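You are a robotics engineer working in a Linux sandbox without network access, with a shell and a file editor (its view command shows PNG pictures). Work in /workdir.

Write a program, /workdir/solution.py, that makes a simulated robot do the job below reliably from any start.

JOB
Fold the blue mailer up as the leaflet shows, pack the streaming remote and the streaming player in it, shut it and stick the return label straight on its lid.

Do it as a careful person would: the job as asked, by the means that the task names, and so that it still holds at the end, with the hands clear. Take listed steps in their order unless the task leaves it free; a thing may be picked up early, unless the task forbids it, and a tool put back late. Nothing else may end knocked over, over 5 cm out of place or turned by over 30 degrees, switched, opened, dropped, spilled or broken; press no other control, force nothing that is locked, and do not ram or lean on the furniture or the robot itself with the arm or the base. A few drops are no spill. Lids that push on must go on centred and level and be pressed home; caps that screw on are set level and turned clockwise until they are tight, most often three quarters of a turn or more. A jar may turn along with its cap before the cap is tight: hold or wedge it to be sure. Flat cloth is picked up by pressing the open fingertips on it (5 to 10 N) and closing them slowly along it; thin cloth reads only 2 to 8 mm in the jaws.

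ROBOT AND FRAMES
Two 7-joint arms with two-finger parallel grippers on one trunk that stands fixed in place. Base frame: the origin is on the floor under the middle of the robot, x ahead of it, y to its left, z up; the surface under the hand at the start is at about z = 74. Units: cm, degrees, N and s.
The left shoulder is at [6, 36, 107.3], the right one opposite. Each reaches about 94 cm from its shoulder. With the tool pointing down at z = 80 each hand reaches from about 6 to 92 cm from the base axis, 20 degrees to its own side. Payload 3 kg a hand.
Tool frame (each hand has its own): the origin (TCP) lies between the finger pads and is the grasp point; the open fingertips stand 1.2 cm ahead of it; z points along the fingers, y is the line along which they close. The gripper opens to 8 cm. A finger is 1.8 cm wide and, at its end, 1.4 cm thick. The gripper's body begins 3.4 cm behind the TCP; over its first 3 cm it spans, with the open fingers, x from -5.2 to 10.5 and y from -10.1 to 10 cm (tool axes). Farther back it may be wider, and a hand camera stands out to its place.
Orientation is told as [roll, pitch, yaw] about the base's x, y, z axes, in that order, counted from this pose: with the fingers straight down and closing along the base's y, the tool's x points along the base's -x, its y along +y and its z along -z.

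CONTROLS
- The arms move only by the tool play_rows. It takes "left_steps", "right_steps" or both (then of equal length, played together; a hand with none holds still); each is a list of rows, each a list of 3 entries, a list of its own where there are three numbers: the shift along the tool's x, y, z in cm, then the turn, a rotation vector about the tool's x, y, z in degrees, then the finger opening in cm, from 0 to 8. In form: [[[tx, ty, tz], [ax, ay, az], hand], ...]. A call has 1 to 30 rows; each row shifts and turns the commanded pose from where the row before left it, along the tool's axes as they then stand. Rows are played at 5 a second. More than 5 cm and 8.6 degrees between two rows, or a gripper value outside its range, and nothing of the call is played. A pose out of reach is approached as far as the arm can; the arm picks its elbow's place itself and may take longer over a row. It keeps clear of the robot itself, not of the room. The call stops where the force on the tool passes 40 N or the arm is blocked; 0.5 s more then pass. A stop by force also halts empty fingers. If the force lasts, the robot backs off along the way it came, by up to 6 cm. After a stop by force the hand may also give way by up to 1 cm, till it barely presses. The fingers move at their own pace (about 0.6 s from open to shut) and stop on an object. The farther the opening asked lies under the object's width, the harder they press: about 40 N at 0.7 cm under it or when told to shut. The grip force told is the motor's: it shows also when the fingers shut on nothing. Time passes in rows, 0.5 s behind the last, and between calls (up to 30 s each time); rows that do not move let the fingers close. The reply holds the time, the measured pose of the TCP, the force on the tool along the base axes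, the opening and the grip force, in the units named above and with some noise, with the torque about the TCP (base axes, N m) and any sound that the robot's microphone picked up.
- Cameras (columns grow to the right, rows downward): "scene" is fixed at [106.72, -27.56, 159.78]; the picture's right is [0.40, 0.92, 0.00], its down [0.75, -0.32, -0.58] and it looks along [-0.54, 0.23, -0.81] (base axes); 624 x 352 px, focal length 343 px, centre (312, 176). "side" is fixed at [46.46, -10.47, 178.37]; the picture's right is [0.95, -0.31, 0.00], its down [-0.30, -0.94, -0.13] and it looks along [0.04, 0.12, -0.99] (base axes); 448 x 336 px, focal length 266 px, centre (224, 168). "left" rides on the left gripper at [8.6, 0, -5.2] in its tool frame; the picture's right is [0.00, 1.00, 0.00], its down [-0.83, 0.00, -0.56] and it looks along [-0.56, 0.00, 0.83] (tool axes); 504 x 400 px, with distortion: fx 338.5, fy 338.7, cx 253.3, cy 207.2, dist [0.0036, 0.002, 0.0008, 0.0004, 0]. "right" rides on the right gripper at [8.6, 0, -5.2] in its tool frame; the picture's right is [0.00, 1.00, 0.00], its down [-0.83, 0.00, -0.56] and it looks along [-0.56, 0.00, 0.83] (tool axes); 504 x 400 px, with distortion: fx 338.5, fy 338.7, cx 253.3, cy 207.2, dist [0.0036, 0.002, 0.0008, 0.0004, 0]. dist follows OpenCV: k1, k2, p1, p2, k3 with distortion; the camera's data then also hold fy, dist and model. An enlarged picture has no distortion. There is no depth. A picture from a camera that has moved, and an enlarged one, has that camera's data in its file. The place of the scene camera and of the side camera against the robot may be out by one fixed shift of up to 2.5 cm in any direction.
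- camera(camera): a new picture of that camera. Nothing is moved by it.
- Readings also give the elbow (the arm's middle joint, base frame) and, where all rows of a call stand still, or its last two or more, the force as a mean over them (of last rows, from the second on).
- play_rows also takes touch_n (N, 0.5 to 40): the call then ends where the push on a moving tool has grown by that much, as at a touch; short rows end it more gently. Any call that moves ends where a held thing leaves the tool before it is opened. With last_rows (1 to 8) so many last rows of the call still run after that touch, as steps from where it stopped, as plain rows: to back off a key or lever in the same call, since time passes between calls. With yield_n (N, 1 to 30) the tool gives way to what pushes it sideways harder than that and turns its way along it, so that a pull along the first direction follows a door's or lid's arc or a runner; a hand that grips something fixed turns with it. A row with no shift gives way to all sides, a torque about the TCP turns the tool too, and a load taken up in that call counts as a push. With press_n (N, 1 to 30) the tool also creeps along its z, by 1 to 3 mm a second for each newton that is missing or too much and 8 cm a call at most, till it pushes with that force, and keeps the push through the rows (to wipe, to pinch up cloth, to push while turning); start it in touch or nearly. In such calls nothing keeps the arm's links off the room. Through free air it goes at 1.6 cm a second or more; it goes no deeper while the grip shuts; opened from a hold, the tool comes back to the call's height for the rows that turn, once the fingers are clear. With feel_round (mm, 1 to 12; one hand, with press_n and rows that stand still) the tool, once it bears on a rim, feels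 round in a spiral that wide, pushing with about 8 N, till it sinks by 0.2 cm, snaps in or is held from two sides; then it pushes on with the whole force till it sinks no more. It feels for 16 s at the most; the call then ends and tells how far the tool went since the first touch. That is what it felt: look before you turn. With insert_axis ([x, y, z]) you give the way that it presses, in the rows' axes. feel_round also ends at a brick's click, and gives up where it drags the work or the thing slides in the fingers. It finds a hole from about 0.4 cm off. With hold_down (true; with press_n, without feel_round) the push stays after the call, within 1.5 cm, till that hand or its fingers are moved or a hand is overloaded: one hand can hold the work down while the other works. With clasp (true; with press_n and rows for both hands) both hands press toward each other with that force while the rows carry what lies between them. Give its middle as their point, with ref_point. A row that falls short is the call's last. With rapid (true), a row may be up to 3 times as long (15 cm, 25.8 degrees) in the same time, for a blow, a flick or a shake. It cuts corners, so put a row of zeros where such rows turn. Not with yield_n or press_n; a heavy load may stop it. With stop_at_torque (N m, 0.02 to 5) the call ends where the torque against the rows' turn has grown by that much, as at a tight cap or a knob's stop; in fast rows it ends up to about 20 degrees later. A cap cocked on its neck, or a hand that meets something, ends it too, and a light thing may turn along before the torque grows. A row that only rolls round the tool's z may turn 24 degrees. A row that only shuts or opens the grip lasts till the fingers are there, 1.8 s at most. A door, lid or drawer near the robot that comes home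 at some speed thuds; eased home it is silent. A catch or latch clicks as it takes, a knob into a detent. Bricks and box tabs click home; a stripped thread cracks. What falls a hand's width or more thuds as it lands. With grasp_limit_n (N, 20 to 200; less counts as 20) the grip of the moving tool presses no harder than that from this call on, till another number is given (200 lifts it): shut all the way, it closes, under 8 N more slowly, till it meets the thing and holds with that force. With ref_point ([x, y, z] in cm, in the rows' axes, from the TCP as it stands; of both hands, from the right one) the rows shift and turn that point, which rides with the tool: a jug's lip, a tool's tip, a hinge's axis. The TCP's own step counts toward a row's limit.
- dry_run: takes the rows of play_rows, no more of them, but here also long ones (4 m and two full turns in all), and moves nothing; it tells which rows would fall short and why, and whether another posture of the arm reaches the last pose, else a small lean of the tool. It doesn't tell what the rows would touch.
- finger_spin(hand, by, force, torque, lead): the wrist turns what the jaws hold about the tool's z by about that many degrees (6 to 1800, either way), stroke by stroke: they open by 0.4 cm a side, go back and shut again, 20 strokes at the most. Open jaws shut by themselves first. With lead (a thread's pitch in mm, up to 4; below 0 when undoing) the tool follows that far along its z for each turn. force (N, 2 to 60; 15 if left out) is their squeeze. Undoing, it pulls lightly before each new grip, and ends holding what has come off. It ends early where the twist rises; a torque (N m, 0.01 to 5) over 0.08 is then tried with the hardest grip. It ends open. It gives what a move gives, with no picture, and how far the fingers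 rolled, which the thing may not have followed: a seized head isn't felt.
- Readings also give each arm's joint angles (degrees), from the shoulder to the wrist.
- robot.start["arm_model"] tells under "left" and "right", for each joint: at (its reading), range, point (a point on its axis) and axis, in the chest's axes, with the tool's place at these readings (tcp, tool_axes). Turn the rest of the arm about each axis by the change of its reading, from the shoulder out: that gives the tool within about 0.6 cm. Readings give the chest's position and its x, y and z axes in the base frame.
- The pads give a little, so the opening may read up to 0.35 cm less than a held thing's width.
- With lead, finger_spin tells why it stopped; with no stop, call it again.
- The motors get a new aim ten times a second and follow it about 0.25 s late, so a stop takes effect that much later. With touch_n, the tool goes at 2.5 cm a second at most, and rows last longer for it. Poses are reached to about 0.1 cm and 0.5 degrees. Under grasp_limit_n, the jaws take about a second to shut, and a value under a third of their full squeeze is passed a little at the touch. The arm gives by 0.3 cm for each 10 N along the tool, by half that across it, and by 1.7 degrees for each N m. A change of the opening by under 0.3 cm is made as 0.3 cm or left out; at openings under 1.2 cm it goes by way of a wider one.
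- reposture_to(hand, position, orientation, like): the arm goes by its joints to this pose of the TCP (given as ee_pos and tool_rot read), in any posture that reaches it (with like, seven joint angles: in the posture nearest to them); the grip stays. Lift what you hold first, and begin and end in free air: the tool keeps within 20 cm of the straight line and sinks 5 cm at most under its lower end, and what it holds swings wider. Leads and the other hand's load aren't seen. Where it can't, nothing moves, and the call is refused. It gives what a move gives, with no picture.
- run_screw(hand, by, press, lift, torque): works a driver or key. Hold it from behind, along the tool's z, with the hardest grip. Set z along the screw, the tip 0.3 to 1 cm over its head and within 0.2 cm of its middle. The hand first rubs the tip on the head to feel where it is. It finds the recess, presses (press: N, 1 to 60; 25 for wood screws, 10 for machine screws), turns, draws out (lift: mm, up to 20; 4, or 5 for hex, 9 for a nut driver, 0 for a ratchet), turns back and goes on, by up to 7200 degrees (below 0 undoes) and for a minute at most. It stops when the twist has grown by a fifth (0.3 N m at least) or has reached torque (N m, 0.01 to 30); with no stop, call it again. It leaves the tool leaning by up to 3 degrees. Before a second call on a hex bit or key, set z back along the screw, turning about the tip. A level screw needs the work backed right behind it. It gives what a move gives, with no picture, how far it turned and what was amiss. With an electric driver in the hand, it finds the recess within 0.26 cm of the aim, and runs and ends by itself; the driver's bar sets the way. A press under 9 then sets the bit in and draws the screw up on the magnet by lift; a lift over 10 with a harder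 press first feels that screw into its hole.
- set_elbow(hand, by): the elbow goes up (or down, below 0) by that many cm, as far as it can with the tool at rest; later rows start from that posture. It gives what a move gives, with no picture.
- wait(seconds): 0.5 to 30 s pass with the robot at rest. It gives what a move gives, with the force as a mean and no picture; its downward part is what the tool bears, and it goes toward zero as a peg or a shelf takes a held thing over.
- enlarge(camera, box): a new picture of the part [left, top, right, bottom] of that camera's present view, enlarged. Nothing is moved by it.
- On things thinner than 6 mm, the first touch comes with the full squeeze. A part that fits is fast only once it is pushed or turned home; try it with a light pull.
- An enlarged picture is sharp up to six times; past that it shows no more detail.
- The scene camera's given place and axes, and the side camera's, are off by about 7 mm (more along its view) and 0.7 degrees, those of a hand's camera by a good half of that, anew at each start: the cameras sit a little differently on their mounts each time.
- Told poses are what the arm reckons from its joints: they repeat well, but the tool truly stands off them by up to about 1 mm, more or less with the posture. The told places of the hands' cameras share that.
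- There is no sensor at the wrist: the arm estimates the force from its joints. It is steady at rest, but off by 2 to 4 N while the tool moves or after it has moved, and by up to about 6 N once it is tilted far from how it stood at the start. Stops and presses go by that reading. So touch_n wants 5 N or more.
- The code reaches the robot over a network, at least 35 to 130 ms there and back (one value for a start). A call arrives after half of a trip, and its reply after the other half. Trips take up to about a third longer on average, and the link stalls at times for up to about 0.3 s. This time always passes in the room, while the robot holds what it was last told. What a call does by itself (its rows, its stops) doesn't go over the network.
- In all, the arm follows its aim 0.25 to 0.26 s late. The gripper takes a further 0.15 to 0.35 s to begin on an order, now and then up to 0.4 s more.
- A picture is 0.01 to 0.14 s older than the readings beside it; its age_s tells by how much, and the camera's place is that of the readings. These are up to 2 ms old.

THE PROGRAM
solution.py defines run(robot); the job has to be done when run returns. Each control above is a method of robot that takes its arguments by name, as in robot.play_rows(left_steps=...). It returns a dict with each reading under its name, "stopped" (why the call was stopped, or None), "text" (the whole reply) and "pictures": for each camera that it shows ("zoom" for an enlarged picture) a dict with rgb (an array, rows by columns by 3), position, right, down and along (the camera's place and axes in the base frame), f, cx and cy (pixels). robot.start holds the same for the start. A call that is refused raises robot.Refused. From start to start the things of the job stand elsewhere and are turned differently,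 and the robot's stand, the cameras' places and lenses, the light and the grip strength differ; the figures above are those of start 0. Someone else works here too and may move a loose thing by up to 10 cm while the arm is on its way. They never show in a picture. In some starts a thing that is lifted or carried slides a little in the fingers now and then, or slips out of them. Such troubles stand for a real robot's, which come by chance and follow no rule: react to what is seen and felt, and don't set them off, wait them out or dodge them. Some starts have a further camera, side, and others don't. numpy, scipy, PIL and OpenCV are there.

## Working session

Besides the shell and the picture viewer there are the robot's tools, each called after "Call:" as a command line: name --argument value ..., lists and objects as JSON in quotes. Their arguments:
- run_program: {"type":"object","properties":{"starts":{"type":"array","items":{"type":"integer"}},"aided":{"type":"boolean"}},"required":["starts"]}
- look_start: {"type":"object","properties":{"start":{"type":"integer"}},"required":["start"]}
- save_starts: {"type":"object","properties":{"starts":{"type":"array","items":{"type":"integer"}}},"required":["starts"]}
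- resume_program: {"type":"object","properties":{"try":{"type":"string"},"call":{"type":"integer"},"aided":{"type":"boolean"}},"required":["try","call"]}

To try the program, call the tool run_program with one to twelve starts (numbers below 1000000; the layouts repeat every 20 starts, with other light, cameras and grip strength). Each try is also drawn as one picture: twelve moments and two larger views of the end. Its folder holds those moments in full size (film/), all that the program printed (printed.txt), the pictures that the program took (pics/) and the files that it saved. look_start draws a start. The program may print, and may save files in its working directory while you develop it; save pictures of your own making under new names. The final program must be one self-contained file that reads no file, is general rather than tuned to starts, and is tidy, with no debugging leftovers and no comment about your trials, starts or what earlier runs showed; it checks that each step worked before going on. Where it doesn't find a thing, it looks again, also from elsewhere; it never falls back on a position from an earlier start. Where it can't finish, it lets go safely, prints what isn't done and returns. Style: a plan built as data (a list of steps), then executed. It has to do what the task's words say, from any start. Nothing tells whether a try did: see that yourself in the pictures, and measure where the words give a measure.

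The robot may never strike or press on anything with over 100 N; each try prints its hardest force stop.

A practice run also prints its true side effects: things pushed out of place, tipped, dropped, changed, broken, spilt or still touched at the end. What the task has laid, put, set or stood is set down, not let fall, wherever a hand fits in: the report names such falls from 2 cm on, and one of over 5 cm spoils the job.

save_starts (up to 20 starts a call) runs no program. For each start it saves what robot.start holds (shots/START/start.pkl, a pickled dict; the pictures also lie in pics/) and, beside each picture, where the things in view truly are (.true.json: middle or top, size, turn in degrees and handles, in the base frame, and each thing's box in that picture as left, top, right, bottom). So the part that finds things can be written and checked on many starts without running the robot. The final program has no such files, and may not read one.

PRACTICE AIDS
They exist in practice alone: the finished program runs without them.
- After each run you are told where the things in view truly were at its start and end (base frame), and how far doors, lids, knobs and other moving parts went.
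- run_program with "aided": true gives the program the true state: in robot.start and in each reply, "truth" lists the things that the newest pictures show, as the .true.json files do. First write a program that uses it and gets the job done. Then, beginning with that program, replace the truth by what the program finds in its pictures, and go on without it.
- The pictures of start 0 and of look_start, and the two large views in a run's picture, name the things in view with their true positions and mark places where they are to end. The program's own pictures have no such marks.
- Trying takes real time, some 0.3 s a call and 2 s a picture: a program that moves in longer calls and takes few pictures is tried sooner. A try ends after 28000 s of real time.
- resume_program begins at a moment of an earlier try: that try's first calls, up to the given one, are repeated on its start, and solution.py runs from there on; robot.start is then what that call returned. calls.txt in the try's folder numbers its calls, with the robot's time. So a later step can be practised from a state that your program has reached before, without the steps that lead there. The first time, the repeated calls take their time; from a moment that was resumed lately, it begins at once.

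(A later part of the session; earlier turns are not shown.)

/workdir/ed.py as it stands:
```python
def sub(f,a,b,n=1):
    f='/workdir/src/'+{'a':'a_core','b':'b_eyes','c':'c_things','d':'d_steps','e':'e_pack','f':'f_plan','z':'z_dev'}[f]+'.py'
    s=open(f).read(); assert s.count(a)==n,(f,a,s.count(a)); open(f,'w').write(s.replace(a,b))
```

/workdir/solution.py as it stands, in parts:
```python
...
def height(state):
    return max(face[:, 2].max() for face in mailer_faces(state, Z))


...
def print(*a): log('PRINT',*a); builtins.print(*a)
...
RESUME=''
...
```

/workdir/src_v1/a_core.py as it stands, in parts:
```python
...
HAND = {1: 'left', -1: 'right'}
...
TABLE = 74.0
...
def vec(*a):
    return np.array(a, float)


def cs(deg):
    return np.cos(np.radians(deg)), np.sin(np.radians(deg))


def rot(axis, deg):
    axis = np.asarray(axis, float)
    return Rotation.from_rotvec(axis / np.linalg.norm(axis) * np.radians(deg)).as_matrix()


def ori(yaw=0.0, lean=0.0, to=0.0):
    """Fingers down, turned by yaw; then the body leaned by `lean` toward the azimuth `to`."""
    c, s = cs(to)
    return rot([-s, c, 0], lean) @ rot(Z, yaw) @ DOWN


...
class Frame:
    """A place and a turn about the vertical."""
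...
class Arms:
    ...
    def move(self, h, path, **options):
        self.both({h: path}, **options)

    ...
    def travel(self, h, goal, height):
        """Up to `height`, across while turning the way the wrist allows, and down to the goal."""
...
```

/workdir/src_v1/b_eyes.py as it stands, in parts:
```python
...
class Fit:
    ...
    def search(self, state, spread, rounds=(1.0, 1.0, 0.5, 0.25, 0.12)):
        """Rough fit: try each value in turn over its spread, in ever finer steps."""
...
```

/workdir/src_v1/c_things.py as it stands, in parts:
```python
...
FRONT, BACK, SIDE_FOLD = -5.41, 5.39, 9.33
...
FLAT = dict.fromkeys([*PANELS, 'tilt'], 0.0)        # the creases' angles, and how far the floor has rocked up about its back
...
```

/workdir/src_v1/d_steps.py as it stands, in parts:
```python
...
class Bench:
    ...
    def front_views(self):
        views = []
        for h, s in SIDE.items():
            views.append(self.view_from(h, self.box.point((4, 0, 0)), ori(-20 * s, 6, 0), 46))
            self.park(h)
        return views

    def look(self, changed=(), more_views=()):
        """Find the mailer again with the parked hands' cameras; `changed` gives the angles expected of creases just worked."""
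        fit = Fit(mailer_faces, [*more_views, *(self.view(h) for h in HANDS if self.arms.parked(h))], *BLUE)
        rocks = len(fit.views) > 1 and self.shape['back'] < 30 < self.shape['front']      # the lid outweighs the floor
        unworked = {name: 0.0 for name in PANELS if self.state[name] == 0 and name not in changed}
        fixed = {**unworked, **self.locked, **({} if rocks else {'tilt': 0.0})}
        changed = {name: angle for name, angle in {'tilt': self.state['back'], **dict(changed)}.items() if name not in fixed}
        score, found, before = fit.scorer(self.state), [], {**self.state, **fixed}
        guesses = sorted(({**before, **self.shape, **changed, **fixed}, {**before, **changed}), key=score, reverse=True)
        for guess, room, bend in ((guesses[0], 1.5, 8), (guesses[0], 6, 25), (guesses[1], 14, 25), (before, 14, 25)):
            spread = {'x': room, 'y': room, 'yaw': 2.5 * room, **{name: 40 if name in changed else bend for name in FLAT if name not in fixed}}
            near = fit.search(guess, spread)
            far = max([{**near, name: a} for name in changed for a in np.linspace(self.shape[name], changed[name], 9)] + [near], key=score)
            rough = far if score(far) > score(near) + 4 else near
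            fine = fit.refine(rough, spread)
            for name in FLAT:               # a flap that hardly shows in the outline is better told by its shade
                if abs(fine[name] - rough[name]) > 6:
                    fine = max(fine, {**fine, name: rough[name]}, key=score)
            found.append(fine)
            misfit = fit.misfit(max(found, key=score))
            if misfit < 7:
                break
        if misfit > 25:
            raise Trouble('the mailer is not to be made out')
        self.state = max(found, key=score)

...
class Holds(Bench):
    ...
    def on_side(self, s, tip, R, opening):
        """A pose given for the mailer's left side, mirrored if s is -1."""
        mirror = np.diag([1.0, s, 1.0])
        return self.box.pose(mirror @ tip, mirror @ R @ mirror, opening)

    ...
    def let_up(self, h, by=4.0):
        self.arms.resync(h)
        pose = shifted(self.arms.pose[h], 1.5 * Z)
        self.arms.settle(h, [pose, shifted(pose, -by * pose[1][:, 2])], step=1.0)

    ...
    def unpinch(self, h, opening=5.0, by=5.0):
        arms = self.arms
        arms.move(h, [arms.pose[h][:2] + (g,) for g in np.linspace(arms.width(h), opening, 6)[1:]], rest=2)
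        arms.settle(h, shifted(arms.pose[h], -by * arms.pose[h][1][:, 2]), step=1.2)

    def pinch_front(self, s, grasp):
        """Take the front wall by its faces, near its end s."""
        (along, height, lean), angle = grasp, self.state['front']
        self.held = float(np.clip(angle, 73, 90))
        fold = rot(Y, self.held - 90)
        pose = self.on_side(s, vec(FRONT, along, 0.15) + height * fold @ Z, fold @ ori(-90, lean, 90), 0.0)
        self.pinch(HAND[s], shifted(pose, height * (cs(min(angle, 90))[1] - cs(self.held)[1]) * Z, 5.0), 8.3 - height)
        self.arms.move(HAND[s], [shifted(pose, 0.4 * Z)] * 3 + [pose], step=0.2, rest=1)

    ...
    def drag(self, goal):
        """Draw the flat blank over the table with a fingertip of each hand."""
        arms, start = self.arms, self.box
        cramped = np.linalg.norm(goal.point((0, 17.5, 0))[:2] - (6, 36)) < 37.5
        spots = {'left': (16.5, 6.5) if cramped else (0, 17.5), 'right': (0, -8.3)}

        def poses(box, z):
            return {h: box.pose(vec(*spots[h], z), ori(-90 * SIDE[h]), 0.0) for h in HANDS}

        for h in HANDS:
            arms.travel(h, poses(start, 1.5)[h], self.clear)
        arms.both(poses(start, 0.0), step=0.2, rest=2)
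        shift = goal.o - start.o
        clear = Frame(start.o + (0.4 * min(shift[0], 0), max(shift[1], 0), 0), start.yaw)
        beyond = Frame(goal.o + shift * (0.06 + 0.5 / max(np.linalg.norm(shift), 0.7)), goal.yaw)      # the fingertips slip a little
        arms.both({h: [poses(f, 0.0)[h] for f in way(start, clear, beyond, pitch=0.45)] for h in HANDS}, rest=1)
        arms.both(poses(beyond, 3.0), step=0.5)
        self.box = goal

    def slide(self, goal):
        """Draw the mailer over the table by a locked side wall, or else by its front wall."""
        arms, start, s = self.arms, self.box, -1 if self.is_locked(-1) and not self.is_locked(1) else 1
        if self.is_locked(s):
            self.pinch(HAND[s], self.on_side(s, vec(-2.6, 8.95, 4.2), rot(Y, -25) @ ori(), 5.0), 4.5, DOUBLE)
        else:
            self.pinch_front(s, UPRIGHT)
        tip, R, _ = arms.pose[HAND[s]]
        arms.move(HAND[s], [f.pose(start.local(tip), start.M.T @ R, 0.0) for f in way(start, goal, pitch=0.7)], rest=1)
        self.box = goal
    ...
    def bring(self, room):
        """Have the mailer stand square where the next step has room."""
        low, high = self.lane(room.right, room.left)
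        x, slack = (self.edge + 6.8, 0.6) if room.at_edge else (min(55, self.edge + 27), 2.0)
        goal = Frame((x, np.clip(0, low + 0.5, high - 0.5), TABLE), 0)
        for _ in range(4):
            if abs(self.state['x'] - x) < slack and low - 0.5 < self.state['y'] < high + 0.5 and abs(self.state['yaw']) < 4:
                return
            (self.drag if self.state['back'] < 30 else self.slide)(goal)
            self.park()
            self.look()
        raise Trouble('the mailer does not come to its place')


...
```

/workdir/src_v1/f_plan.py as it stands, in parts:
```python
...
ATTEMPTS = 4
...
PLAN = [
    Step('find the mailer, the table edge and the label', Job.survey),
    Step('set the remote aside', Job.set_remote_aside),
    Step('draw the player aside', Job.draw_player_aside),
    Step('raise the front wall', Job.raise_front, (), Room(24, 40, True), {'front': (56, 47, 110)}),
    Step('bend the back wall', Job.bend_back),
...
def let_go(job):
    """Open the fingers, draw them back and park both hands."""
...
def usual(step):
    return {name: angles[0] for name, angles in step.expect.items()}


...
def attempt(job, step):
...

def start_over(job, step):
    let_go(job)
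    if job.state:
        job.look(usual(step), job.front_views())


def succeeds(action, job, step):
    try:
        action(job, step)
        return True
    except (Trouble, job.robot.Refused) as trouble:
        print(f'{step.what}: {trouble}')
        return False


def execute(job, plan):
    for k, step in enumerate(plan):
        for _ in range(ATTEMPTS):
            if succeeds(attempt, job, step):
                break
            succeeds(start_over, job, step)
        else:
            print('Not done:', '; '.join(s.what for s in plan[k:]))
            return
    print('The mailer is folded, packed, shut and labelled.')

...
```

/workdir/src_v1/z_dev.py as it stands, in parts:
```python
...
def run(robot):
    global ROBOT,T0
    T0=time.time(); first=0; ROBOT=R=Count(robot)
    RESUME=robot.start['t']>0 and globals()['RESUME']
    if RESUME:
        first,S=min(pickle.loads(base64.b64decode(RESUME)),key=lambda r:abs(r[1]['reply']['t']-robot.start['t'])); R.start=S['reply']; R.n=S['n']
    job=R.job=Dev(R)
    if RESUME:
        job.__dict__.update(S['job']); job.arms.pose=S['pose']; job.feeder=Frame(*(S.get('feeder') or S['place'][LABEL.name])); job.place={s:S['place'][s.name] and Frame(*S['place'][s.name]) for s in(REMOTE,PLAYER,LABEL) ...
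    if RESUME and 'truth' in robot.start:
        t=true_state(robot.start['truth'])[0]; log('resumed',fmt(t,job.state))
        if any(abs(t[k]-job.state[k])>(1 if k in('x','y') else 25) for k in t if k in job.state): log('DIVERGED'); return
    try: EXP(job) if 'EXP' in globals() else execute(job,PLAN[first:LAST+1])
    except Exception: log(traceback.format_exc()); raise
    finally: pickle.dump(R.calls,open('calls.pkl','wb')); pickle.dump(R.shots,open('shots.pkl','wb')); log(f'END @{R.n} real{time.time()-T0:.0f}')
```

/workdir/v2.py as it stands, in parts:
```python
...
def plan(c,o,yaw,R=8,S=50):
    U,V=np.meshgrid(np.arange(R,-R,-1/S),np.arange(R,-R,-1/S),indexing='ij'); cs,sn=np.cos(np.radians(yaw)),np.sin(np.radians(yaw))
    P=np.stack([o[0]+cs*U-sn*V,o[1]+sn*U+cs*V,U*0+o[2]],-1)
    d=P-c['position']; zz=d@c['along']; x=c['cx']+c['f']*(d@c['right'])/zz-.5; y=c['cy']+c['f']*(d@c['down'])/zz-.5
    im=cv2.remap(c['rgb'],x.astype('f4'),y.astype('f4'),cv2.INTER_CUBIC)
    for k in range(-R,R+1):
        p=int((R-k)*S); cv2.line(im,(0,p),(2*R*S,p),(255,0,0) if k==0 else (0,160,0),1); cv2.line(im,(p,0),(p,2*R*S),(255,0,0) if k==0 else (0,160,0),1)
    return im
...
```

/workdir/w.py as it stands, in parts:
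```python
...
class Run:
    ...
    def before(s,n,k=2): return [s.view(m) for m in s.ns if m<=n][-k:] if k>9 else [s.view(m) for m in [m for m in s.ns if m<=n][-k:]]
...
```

```bash
cd /workdir && cp final_v1.py solution.py; cat runs/104_start510/log.txt; python3 - <<'E'
import cv2, numpy as np, glob, os
fs=sorted(glob.glob('runs/104_start510/pics/*right.png'))[-4:]
print(fs)
ims=[cv2.imread(f) for f in fs]
cv2.imwrite('v/a.png',np.hstack([cv2.resize(i,(378,300)) for i in ims]))
E
```

```text
open [46.   3.1 77.8] 4.96 (51.50 0.06 0.1) tilt1 F=56 B=64 lid=9
drawn back [44.5  3.1 82.5] 4.96 (48.30 0.04 0.1) tilt23 F=50 B=64 lid=9
risen [ 44.4   3.  101.3] 4.96 (49.38 0.10 0.3) tilt50 F=47 B=64
parked [ 50.   35.9 111. ] 7.94 (49.40 0.10 0.0) tilt50 
END @8 real12
['runs/104_start510/pics/219_right.png', 'runs/104_start510/pics/221_right.png', 'runs/104_start510/pics/223_right.png', 'runs/104_start510/pics/226_right.png']
```

View /workdir/v/a.png

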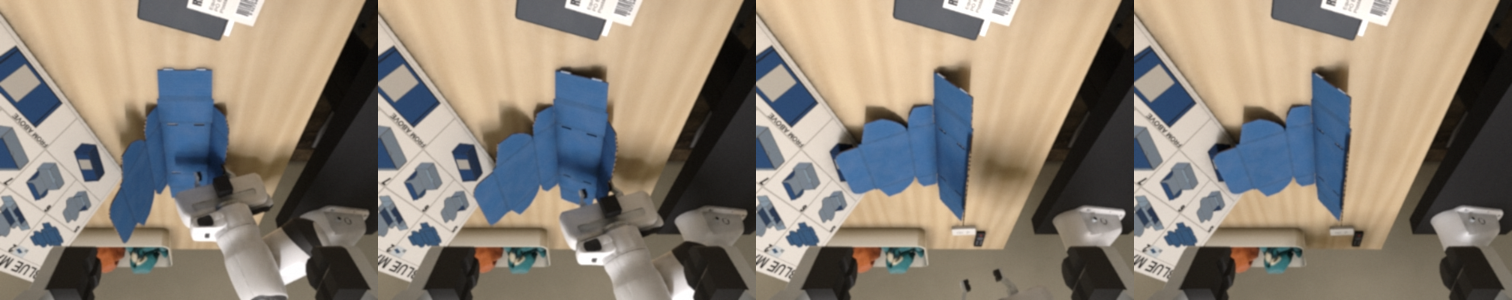

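```bash
cd /workdir && grep -l "not to be made out" runs/09[5-9]*/printed.txt runs/10*/printed.txt | while read f; do echo "$f"; cut -c1-150 $f | head -8; done; grep -n "unpinch" src/*.py; sed -n 1297,1364p final_v1.py
```

```text
runs/097_start29/printed.txt
roll the right inner wall in and lock it: the tabs have not clicked home
roll the right inner wall in and lock it: the mailer is not to be made out
roll the right inner wall in and lock it: the card is not between the fingers
roll the right inner wall in and lock it: the mailer is not to be made out
roll the right inner wall in and lock it: the card is not between the fingers
roll the right inner wall in and lock it: the mailer is not to be made out
roll the right inner wall in and lock it: the card is not between the fingers
roll the right inner wall in and lock it: the mailer is not to be made out
runs/102_start510/printed.txt
crease the front wall: the mailer is not to be made out
crease the front wall: the mailer is not to be made out
crease the front wall: the crease front stands at 47 degrees
The mailer is folded, packed, shut and labelled.
src/d_steps.py:210:    def unpinch(self, h, opening=5.0, by=5.0):
src/d_steps.py:273:        self.unpinch(HAND[s])
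src/d_steps.py:389:        self.unpinch(HAND[-s])
src/d_steps.py:450:        self.unpinch(holder)
src/d_steps.py:524:        self.unpinch('left')
src/d_steps.py:526:        self.unpinch('right', 3.5, 6)
src/d_steps.py:536:        self.unpinch('left', 3.5, 6)
src/d_steps.py:563:        self.unpinch('right')
    def take_label(self):
        """Lift the label's free end with one pad, pinch it and peel it off the feeder. Returns which way the wrist is flipped."""
        arms, h = self.arms, 'right'
        label = self.feeder = self.find(h, LABEL, self.feeder.o, 12)
        s = 1 if label.yaw > np.degrees(np.arctan2(label.o[1] + 36, label.o[0] - 24)) else -1

        def pose(x, z, opening):
            return label.pose(*at((x, 0, z), ori(-90 * s, 45, 180), opening, (0, -s * opening / 2, 0)))

        arms.swing(h, pose(-5.5, 6, 4), (0, 15, 0, 145, 140 * s, 30, -55 * s))
        arms.move(h, [pose(-5.5, -1.7, 4), pose(-2.7, -1.7, 4)], step=0.8, rest=1)
        arms.move(h, [pose(-2.7, -0.4, 2.6), pose(-2.6, 0.85, 1.2)], step=0.3, rest=2)
        arms.grip(h, 0.0)
        self.place[LABEL] = None
        arms.move(h, pose(-0.7, 5, 0), step=0.3, rest=1)
        arms.move(h, pose(-1.5, 9, 0), step=0.6, rest=1)
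        return s

    def lay_label(self):
        """Set the label's far end on the lid, roll the rest down behind it, and hold it there while the pad leaves the glue."""
        if not self.place[LABEL] and self.seek('left', LABEL, self.lid, 7):
            return
        arms, h, s = self.arms, 'right', self.take_label()

        def pose(u, z, opening=0.0):
            return self.box.pose(*at((u, -2, RIM + z), ori(-90 * s, 45, 180), opening, (0, -s * opening / 2, 0)))

        arms.swing(h, pose(-0.7, 15), (25, 16, 12, 127, -95, 28, -58 - 90 * s))
        arms.move(h, pose(-0.7, 5.2), step=0.5, rest=1)
        arms.move(h, [pose(-1.7, 3.6), pose(-2.4, 2.2), pose(-2.6, 1.6)], step=0.2, rest=1)
        self.hold_down('left', self.box.pose(*at((3, -2, RIM + 0.1), ori(-150, 35, 30), 0.0, (FINGER, 0, 0))), 12)
        arms.move(h, [pose(-2.6, 1.6, g) for g in (0.6, 1.2, 1.8)], rest=3)
        arms.move(h, pose(-6.5, 1.6, 1.8), step=0.2, rest=1)
        self.let_up(h, 7)
        self.let_up('left')
        self.park()
        self.label_on_lid()

    @property
    def lid(self):
        """The middle of the shut lid."""
        return self.box.o + (RIM + 0.1) * Z

    def label_on_lid(self):
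        return self.find('left', LABEL, self.lid, 7)

    def press_label(self):
        """Dab the label down, from the end that was laid first to the other."""
        arms, h, label = self.arms, 'left', self.label_on_lid()
        dabs = [label.pose(vec(u, 0, 1.0), ori(), opening) for u in np.linspace(3.2, -3.2, 5) for opening in (0.0, 2.9)]
        arms.travel(h, dabs[0], self.clear)
        for pose in dabs:
            arms.settle(h, [(vec(*arms.pose[h][0][:2], pose[0][2]), *arms.pose[h][1:]), pose], step=0.6)
            arms.move(h, shifted(pose, -0.8 * Z), step=0.3, rest=6, press_n=8)
            arms.resync(h)
        self.let_up(h)

    def inspect_label(self):
        label = self.label_on_lid()
        askew, corners = wrap(label.yaw - self.box.yaw, 0, 180), self.box.local(label.point(LABEL.corners()))
        if abs(askew) > 5 or np.any(np.abs(corners[:, :2]) > (BACK + 0.2, 8.4)):
            raise Trouble(f'it lies {abs(askew):.0f} degrees askew, with its corners at {corners[:, :2].round(1).tolist()}')


# ---------------------------------------------------------------- the plan

# How far a step needs the table free on either side of the mailer's middle, and whether the front wall has to overhang the table.
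Room = namedtuple('Room', 'right left at_edge', defaults=(False,))
```

```bash
cd /workdir && python3 - <<'E'
from ed import sub
# recognise a tipped blank
sub('d',"""        for guess, room, bend in ((guesses[0], 1.5, 8), (guesses[0], 6, 25), (guesses[1], 14, 25), (before, 14, 25)):
            spread = {'x': room, 'y': room, 'yaw': 2.5 * room, **{name: 40 if name in changed else bend for name in FLAT if name not in fixed}}
            near = fit.search(guess, spread)
""","""        searches = [(guesses[0], 1.5, 8), (guesses[0], 6, 25), (guesses[1], 14, 25), (before, 14, 25)]
        if self.shape['back'] > 30 and not self.locked:                                   # it may have tipped over onto its lid
            searches += [({**before, 'tilt': before['back'] - 5}, room, 25) for room in (6, 14)]
        for guess, room, bend in searches:
            free = [name for name in FLAT if guess[name] != fixed.get(name)]
            spread = {'x': room, 'y': room, 'yaw': 2.5 * room, **{name: 40 if name in changed else bend for name in free}}
            near = fit.search(guess, spread)
""")
# let the front wall go clear of the pads
sub('d','''    def pinch_front(self, s, grasp):
''','''    @property
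    def front_gap(self):
        """An opening in which the front wall stands clear of both pads, however far it springs out."""
        return 5.0 if self.state['front'] > 70 else 7.5

    def pinch_front(self, s, grasp):
''')
sub('d',"cs(self.held)[1]) * Z, 5.0), 8.3 - height)","cs(self.held)[1]) * Z, self.front_gap), 8.3 - height)")
sub('d','''        self.box = goal
        self.unpinch(HAND[s])
''','''        self.box = goal
        self.unpinch(HAND[s], self.front_gap)

    def set_upright(self):
        """Bring down the floor of a blank that has tipped over onto its lid, by its left side flap."""
        angles = np.linspace(self.state['tilt'] + 35, 0, 24)
        arc = [self.on_side(1, vec(BACK, 17.5, 0.7) + 7 * rot(Y, a) @ -X, ori(-90, 20, 90), 0.0) for a in angles]
        self.arms.travel('left', arc[0], self.clear)
        self.arms.move('left', arc, rest=3)
        self.let_up('left')
''')
sub('d','''        for _ in range(4):
            if abs(self.state['x'] - x) < slack and low - 0.5 < self.state['y'] < high + 0.5 and abs(self.state['yaw']) < 4:
                return
            (self.drag if self.state['back'] < 30 else self.slide)(goal)
''','''        for _ in range(4):
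            if self.state['tilt'] > 25:
                self.set_upright()
            elif abs(self.state['x'] - x) < slack and low - 0.5 < self.state['y'] < high + 0.5 and abs(self.state['yaw']) < 4:
                return
            else:
                (self.drag if self.state['back'] < 30 else self.slide)(goal)
''')
# never act after a failed look
sub('f','''def start_over(job, step):
    let_go(job)
    if job.state:
        job.look(usual(step), job.front_views())


def succeeds(action, job, step):
    try:
        action(job, step)
        return True
    except (Trouble, job.robot.Refused) as trouble:
        print(f'{step.what}: {trouble}')
        return False


def execute(job, plan):
    for k, step in enumerate(plan):
        for _ in range(ATTEMPTS):
            if succeeds(attempt, job, step):
                break
            succeeds(start_over, job, step)
        else:
            print('Not done:', '; '.join(s.what for s in plan[k:]))
            return
''','''def attempt_anew(job, step):
    """Let go and find the mailer again, from the front as well, before touching it."""
    let_go(job)
    if job.state:
        job.look(usual(step), job.front_views())
    attempt(job, step)


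def succeeds(what, action, job, *args):
    try:
        action(job, *args)
        return True
    except (Trouble, job.robot.Refused) as trouble:
        print(f'{what}: {trouble}')
        return False


def execute(job, plan):
    for k, step in enumerate(plan):
        if not any(succeeds(step.what, attempt_anew if n else attempt, job, step) for n in range(ATTEMPTS)):
            succeeds('let go', let_go, job)
            print('Not done:', '; '.join(s.what for s in plan[k:]))
            return
''')
sub('z',"if RESUME and 'truth' in robot.start:","if RESUME and 'truth' in robot.start and 'EXP' not in globals():")
E
cat > e.py <<'E'

def EXP(job):
    job.box = Frame((52.5, 0, TABLE), 0)
    job.look()
    execute(job, PLAN[6:8])
E
./mk from=103_start510:6 exp=e.py; diff <(cat src_v1/[a-f]_*.py) <(cat src/[a-f]_*.py) | grep -c '^[<>]'
```

```text
resume 103_start510 call 174 t 360.1
49
```

Call:
resume_program --try "102_start510" --call 186 --aided true

```text
start 510: the program ran to its end; ended at 551 s after 69 calls; force stops 1, the hardest at 40 N; side effects: none; picture: runs/105_start510/film.png
truly, at the start (base frame, cm): blue mailer middle [43.6, -6.7, 74.1], turned -123.0 degrees; streaming remote middle [37.6, 30.5, 74.8], turned 105.0 degrees; blue mailer inside top [43.9, -6.9, 74.3], turned -123.0 degrees; streaming player middle [52.0, 26.8, 74.8], turned -85.0 degrees; return label middle [46.1, -36.0, 81.5], turned -105.0 degrees; blue mailer right lid wing middle [52.0, -24.4, 74.1], turned to 0.0 degrees (shut 90.0, open 0.0); label feeder middle [50.0, -37.1, 77.7], turned -105.0 degrees; blue mailer tuck flap middle [64.1, -19.9, 74.1], turned to -0.0 degrees (shut 90.0, open 0.0); blue mailer lid middle [57.5, -15.6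, 74.1], turned to -0.0 degrees (shut 90.0, open 0.0); blue mailer right back ear middle [44.4, -20.7, 74.1], turned to 0.0 degrees (shut 90.0, open 0.0); blue mailer back wall middle [50.6, -11.2, 74.1], turned to -0.0 degrees (shut 90.0, open 0.0); blue mailer left inner wall middle [53.8, 9.1, 74.1], turned to 0.0 degrees (shut 90.0, open 0.0); blue mailer left front ear middle [42.8, 7.3, 74.1], turned to -0.0 degrees (shut 90.0, open 0.0); blue mailer left wall top middle [52.0, 6.4, 74.1], turned to 0.0 degrees (shut 90.0, open 0.0); blue mailer left lid wing middle [63.2, -6.9, 74.1], turned to 0.0 degrees (shut 90.0, open 0.0); network plug middle [61.6, -43.8, 74.6], turned 90.0 degrees
truly, at the end (base frame, cm): blue mailer middle [53.9, 0.7, 74.1], turned -86.0 degrees; streaming remote middle [37.4, 52.5, 74.8], turned 180.0 degrees; blue mailer inside top [54.3, 0.7, 74.3], turned -86.0 degrees; streaming player middle [44.1, 44.2, 74.8], turned -85.0 degrees; return label middle [46.1, -36.0, 81.5], turned -105.0 degrees; bottom letter boxes door middle [59.7, -60.6, 107.0], turned to 0.0 degrees (shut 0.0, open 105.0); label feeder middle [50.0, -37.1, 77.7], turned -105.0 degrees; blue mailer left lid wing middle [64.0, 11.8, 84.0], turned to 0.0 degrees (shut 90.0, open 0.0); network plug middle [61.6, -43.8, 74.6], turned 90.0 degrees; network plug middle [61.6, -48.2, 74.6], turned 90.0 degrees; blue mailer left inner wall middle [52.7, 19.5, 74.3], turned to 0.7 degrees (shut 90.0, open 0.0); teal t-shirt middle [67.9, 53.3, 78.1], its own corners (two of the hem, then the upper outer ends) [[74.4, 53.3, 74.6], [68.3, 53.1, 74.6], [64.5, 62.7, 74.6], [73.0, 45.2, 74.6]], the middle of its top edge [60.4, 56.2, 75.1], 18% lying open; blue mailer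 right lid wing middle [65.3, -8.9, 84.0], turned to 0.1 degrees (shut 90.0, open 0.0); blue mailer right inner wall middle [55.2, -18.1, 74.2], turned to -0.0 degrees (shut 90.0, open 0.0); blue mailer left wall top middle [52.9, 16.3, 74.2], turned to 0.4 degrees (shut 90.0, open 0.0); power plug middle [61.8, -53.8, 74.5], turned 90.0 degrees
truly, parts that move: blue mailer right lid wing turns from 90 (shut) to 0 (open) degrees: 0 at the start, 0 to 0.1 on the way, 0.1 at the end; blue mailer tuck flap turns from 90 (shut) to 0 (open) degrees: -0 at the start, -0 to 1.4 on the way, 1.3 at the end; blue mailer lid turns from 90 (shut) to 0 (open) degrees: -0 at the start, -0 to 9.1 on the way, 8.6 at the end; blue mailer right back ear turns from 90 (shut) to 0 (open) degrees: 0 at the start, -1.3 to 0 on the way, -1.2 at the end; blue mailer back wall turns from 90 (shut) to 0 (open) degrees: -0 at the start, -0 to 63.7 on the way, 57.3 at the end; blue mailer left inner wall turns from 90 (shut) to 0 (open) degrees: 0 at the start, 0 to 0.7 on the way, 0.7 at the end; blue mailer left front ear turns from 90 (shut) to 0 (open) degrees: -0 at the start, -34.8 to 145.1 on the way, 75.3 at the end; blue mailer left wall top turns from 90 (shut) to 0 (open) degrees: 0 at the start, -0.2 to 0.4 on the way, 0.4 at the end
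The mailer is folded, packed, shut and labelled.
```

```bash
cd /workdir && cut -c1-200 runs/105_start510/loud.txt | head -40; grep -v '^   \[' runs/105_start510/log.txt | tail -6 | cut -c1-200
```

```text
  look@176 m183/116/110/110/5 (47.55 0.02 0.4) tilt50 B=63 | err (-1.85 -0.08 0.4) tilt50
== 6 crease the front wall @176 t360 real4
   [set_upright:875 @177] l:[ 4.7 17.4  7.6] F[-1 -1  1] g0.00 | (49.40 0.09 0.4) tilt50 F=47 B=64
   [set_upright:876 @178] l:[-1.6 17.5  0.8] F[0 0 0] g0.00 | (47.10 0.04 0.6) F=47 B=63
   [let_up:789 @179] l:[-1.7 18.8  6. ] F[-1 -1 -2] g0.00 | (47.10 0.04 0.6) F=47 B=63
   [park:209 @180] l:[-1.7 18.9 20.2] F[ 0 -1  0] g0.00 | (47.10 0.04 0.6) F=47 B=63
  look@184 m0 (47.17 0.07 0.6) F=47 B=61 lid=12 | err (0.07 0.07 -0.4) 
   [pinch:794 @185] l:[-7.8  3.2  7.2] F[-2  0  1] g7.58 | (47.10 0.04 0.6) F=47 B=63
   [pinch:795 @186] l:[-6.5  3.1  2.8] F[-2  0  2] g7.58 | (47.10 0.04 0.6) F=47 B=63
   [pinch:796 @187] l:[-6.6  3.1  3. ] F[-2  0  0] g1.18 | (48.42 0.06 -0.8) tilt2 F=48 B=63
   [pinch:797 @188] l:[-6.5  3.   3.1] F[-1 -1  5] g0.29 | (47.02 0.24 0.8) F=72 B=62
   [pinch_front:818 @189] l:[-6.5  3.1  3.8] F[-2  0  0] g0.29 | (46.96 0.30 1.0) tilt3 F=69 B=62
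   [slide:867 @190] l:[-1.2  3.   3.8] F[-1  1  1] g0.29 | (52.28 0.24 0.4) tilt4 F=69 B=62
   [unpinch:803 @191] l:[-6.5  3.1  3.8] F[-2  1  0] g7.49 | (52.50 0.22 0.0) B=62
   [unpinch:804 @192] l:[-8.   3.1  8.6] F[-1 -1 -1] g7.49 | (52.50 0.22 0.0) B=62
   [park:209 @193] l:[-8.   3.1 20.3] F[ 0  1 -1] g7.49 | (52.51 0.22 0.0) B=62
  look@197 m0 (52.53 0.20 -0.0) B=61 | err (0.03 0.00 -0.0) 
   [hold_down:775 @198] l:[ 0.2 18.9  5.9] F[-1 -1  0] g7.01 | (52.51 0.22 0.0) B=62
   [hold_down:776 @199] l:[ 0.  17.5  2.2] F[0 0 1] g7.01 | (52.51 0.22 0.0) B=62
   [hold_down:777 @200] l:[ 0.  17.5  0.7] F[ 0 -1  0] g7.01 | (52.51 0.22 0.0) B=62
   [hold_down:778 @201] l:[ 0.1 17.5  0.6] F[-4 -2 20] g7.01 | (52.51 0.22 0.0) B=62
   [crease_front:984 @202] r:[-10.5  -3.9   3.1] F[0 0 2] g0.00 | (52.50 0.22 0.0) B=62
   [crease_front:985 @203] r:[-3.8 -4.   4.6] F[-5 -1  3] g0.00 | (52.70 0.24 0.6) F=119 B=62
  STOP@204 crease_front:985 stopped in row 16 (right hand): the force on the tool changed by as much as was asked; the commanded pose now 
   [crease_front:985 @204] r:[-1.6 -3.9  3.2] F[-4 -2  6] g0.00 | (53.12 0.30 1.7) F=144 B=62 LFE=-17 RFE=-17
  STOP@205 crease_front:985 stopped in row 7 (right hand): the force on the tool passed its limit at 40 N (the readings are from after the
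   [crease_front:985 @205] r:[-1.1 -3.8  3.1] F[-1 -3  8] g0.99 | (53.50 0.90 2.4) F=146 B=62 LFE=-23 RFE=-23
   [crease_front:985 @206] r:[-0.9 -3.7  2.6] F[ 3  1 33] g0.00 | (53.50 0.66 2.5) F=152 B=62 LFE=-35 RFE=-35
   [crease_front:987 @207] r:[-8.9 -4.   4.1] F[ 1 -1  0] g0.00 | (53.90 0.74 3.7) F=86 B=62 LFE=-15 RFE=-15
   [let_up:789 @208] l:[ 0.2 18.9  5.8] F[-1 -2 -2] g7.01 | (53.90 0.74 3.7) F=86 B=62 LFE=-15 RFE=-15
   [park:209 @209] l:[ 0.2 18.9 20.2] F[1 0 0] g7.01 | (53.90 0.74 3.7) F=86 B=62 LFE=-15 RFE=-15
   [park:209 @212] r:[-8.9 -4.  19.9] F[1 0 0] g0.00 | (53.91 0.73 3.7) F=86 B=62 LFE=-15 RFE=-15
  look@216 m0 (53.95 0.75 3.7) F=87 B=61 LFE=-15 RFE=-15 | err (0.05 0.05 -0.3) 
== 7 fold the left ears in @216 t480 real113
   [pinch:794 @217] r:[-6.  -8.2  7.9] F[ 0 -2  0] g4.96 | (53.91 0.73 3.7) F=86 B=62 LFE=-15 RFE=-15
   [pinch:795 @218] r:[-5.6 -6.   4. ] F[ 0 -2  0] g4.96 | (53.90 0.74 3.7) F=86 B=62 LFE=-15 RFE=-15
   [pinch:796 @219] r:[-5.6 -6.   4. ] F[ 0 -2  0] g1.18 | (53.90 0.74 3.7) F=86 B=62 LFE=-15 RFE=-15
   [pinch:797 @220] r:[-5.6 -6.   4. ] F[ 0 -2  0] g0.29 | (54.00 0.76 3.7) B=62 LFE=-15 RFE=-15
   [pinch_front:818 @221] r:[-5.6 -6.   4. ] F[0 0 1] g0.29 | (54.00 0.76 3.7) B=62 LFE=-15 RFE=-15
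   [lean_front:822 @222] r:[-5.7 -6.   4. ] F[ 2 -1 -1] g0.29 | (53.90 0.72 3.7) F=86 B=62 LFE=-15 RFE=-15
  STOP@205 crease_front:985 stopped in row 7 (right hand): the force on the tool passed its limit at 40 N (the readings are from after the
  look@216 m0 (53.95 0.75 3.7) F=87 B=61 LFE=-15 RFE=-15 | err (0.05 0.05 -0.3) 
== 7 fold the left ears in @216 t480 real113
  look@243 m0 (54.02 0.72 3.7) B=56 LFE=73 LBE=85 RFE=-15 | err (0.12 0.02 -0.3) 
PRINT The mailer is folded, packed, shut and labelled.
END @243 real293
```

View /workdir/runs/105_start510/film.png

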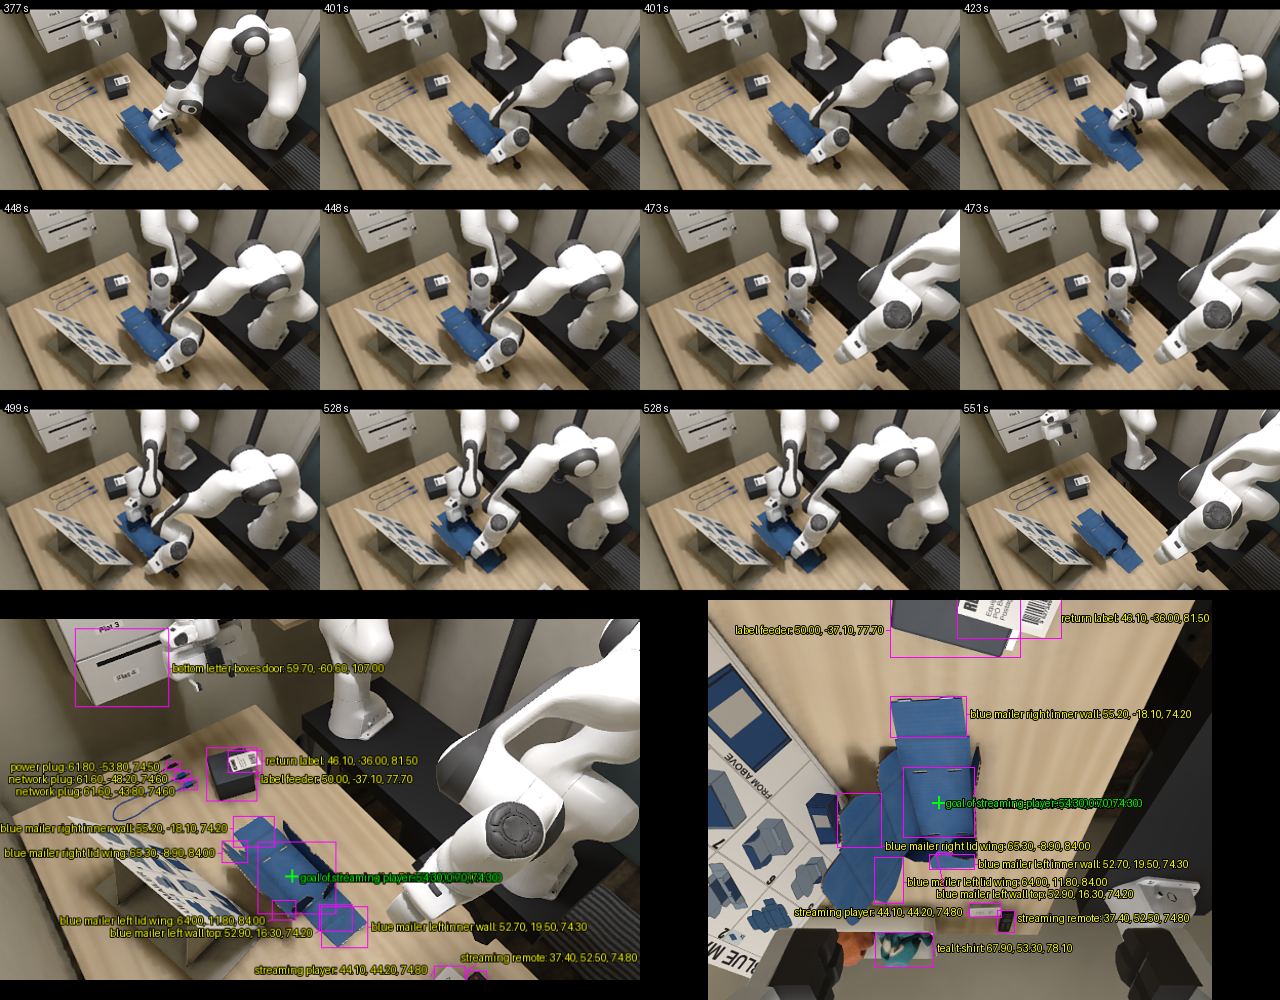

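```bash
cd /workdir && python3 - <<'E'
from ed import sub
sub('f',"height({**job.state, **usual(step)}), TABLE + 9) + 4","height({**job.state, **usual(step), 'tilt': 0.0}), TABLE + 9) + 4")
E
./mk final && cp solution.py final_v2.py && diff final_v1.py solution.py; python3 -m pyflakes solution.py 2>&1 | head; grep -nE "open\(|pickle|truth|debug|TODO" solution.py; ls runs | sed 's/.*start//' | sort -n | uniq | tr '\n' ' '; ls shots | sort -n | tr '\n' ' '
```

```text
697,698c697,702
<         for guess, room, bend in ((guesses[0], 1.5, 8), (guesses[0], 6, 25), (guesses[1], 14, 25), (before, 14, 25)):
<             spread = {'x': room, 'y': room, 'yaw': 2.5 * room, **{name: 40 if name in changed else bend for name in FLAT if name not in fixed}}
---
>         searches = [(guesses[0], 1.5, 8), (guesses[0], 6, 25), (guesses[1], 14, 25), (before, 14, 25)]
>         if self.shape['back'] > 30 and not self.locked:                                   # it may have tipped over onto its lid
>             searches += [({**before, 'tilt': before['back'] - 5}, room, 25) for room in (6, 14)]
>         for guess, room, bend in searches:
>             free = [name for name in FLAT if guess[name] != fixed.get(name)]
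>             spread = {'x': room, 'y': room, 'yaw': 2.5 * room, **{name: 40 if name in changed else bend for name in free}}
801a806,810
>     @property
>     def front_gap(self):
>         """An opening in which the front wall stands clear of both pads, however far it springs out."""
>         return 5.0 if self.state['front'] > 70 else 7.5
> 
808c817
<         self.pinch(HAND[s], shifted(pose, height * (cs(min(angle, 90))[1] - cs(self.held)[1]) * Z, 5.0), 8.3 - height)
---
>         self.pinch(HAND[s], shifted(pose, height * (cs(min(angle, 90))[1] - cs(self.held)[1]) * Z, self.front_gap), 8.3 - height)
860c869,877
<         self.unpinch(HAND[s])
---
>         self.unpinch(HAND[s], self.front_gap)
> 
>     def set_upright(self):
>         """Bring down the floor of a blank that has tipped over onto its lid, by its left side flap."""
>         angles = np.linspace(self.state['tilt'] + 35, 0, 24)
>         arc = [self.on_side(1, vec(BACK, 17.5, 0.7) + 7 * rot(Y, a) @ -X, ori(-90, 20, 90), 0.0) for a in angles]
>         self.arms.travel('left', arc[0], self.clear)
>         self.arms.move('left', arc, rest=3)
>         self.let_up('left')
868c885,887
<             if abs(self.state['x'] - x) < slack and low - 0.5 < self.state['y'] < high + 0.5 and abs(self.state['yaw']) < 4:
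---
>             if self.state['tilt'] > 25:
>                 self.set_upright()
>             elif abs(self.state['x'] - x) < slack and low - 0.5 < self.state['y'] < high + 0.5 and abs(self.state['yaw']) < 4:
870c889,890
<             (self.drag if self.state['back'] < 30 else self.slide)(goal)
---
>             else:
>                 (self.drag if self.state['back'] < 30 else self.slide)(goal)
1439c1459
<         job.clear = max(height(job.state), height({**job.state, **usual(step)}), TABLE + 9) + 4
---
>         job.clear = max(height(job.state), height({**job.state, **usual(step), 'tilt': 0.0}), TABLE + 9) + 4
1451c1471,1472
< def start_over(job, step):
---
> def attempt_anew(job, step):
>     """Let go and find the mailer again, from the front as well, before touching it."""
1454a1476
>     attempt(job, step)
1457c1479
< def succeeds(action, job, step):
---
> def succeeds(what, action, job, *args):
1459c1481
<         action(job, step)
---
>         action(job, *args)
1462c1484
<         print(f'{step.what}: {trouble}')
---
>         print(f'{what}: {trouble}')
1468,1472c1490,1491
<         for _ in range(ATTEMPTS):
<             if succeeds(attempt, job, step):
<                 break
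<             succeeds(start_over, job, step)
<         else:
---
>         if not any(succeeds(step.what, attempt_anew if n else attempt, job, step) for n in range(ATTEMPTS)):
>             succeeds('let go', let_go, job)
python3.13: No module named pyflakes
0 1 3 6 10 12 17 21 22 24 25 27 29 30 31 33 34 35 39 40 41 42 47 48 49 52 55 56 57 58 103 204 305 406 510 611 713 814 919 1002 0 1 2 3 4 5 6 7 8 9 10 11 12 13 14 15 16 17 18 19 
```

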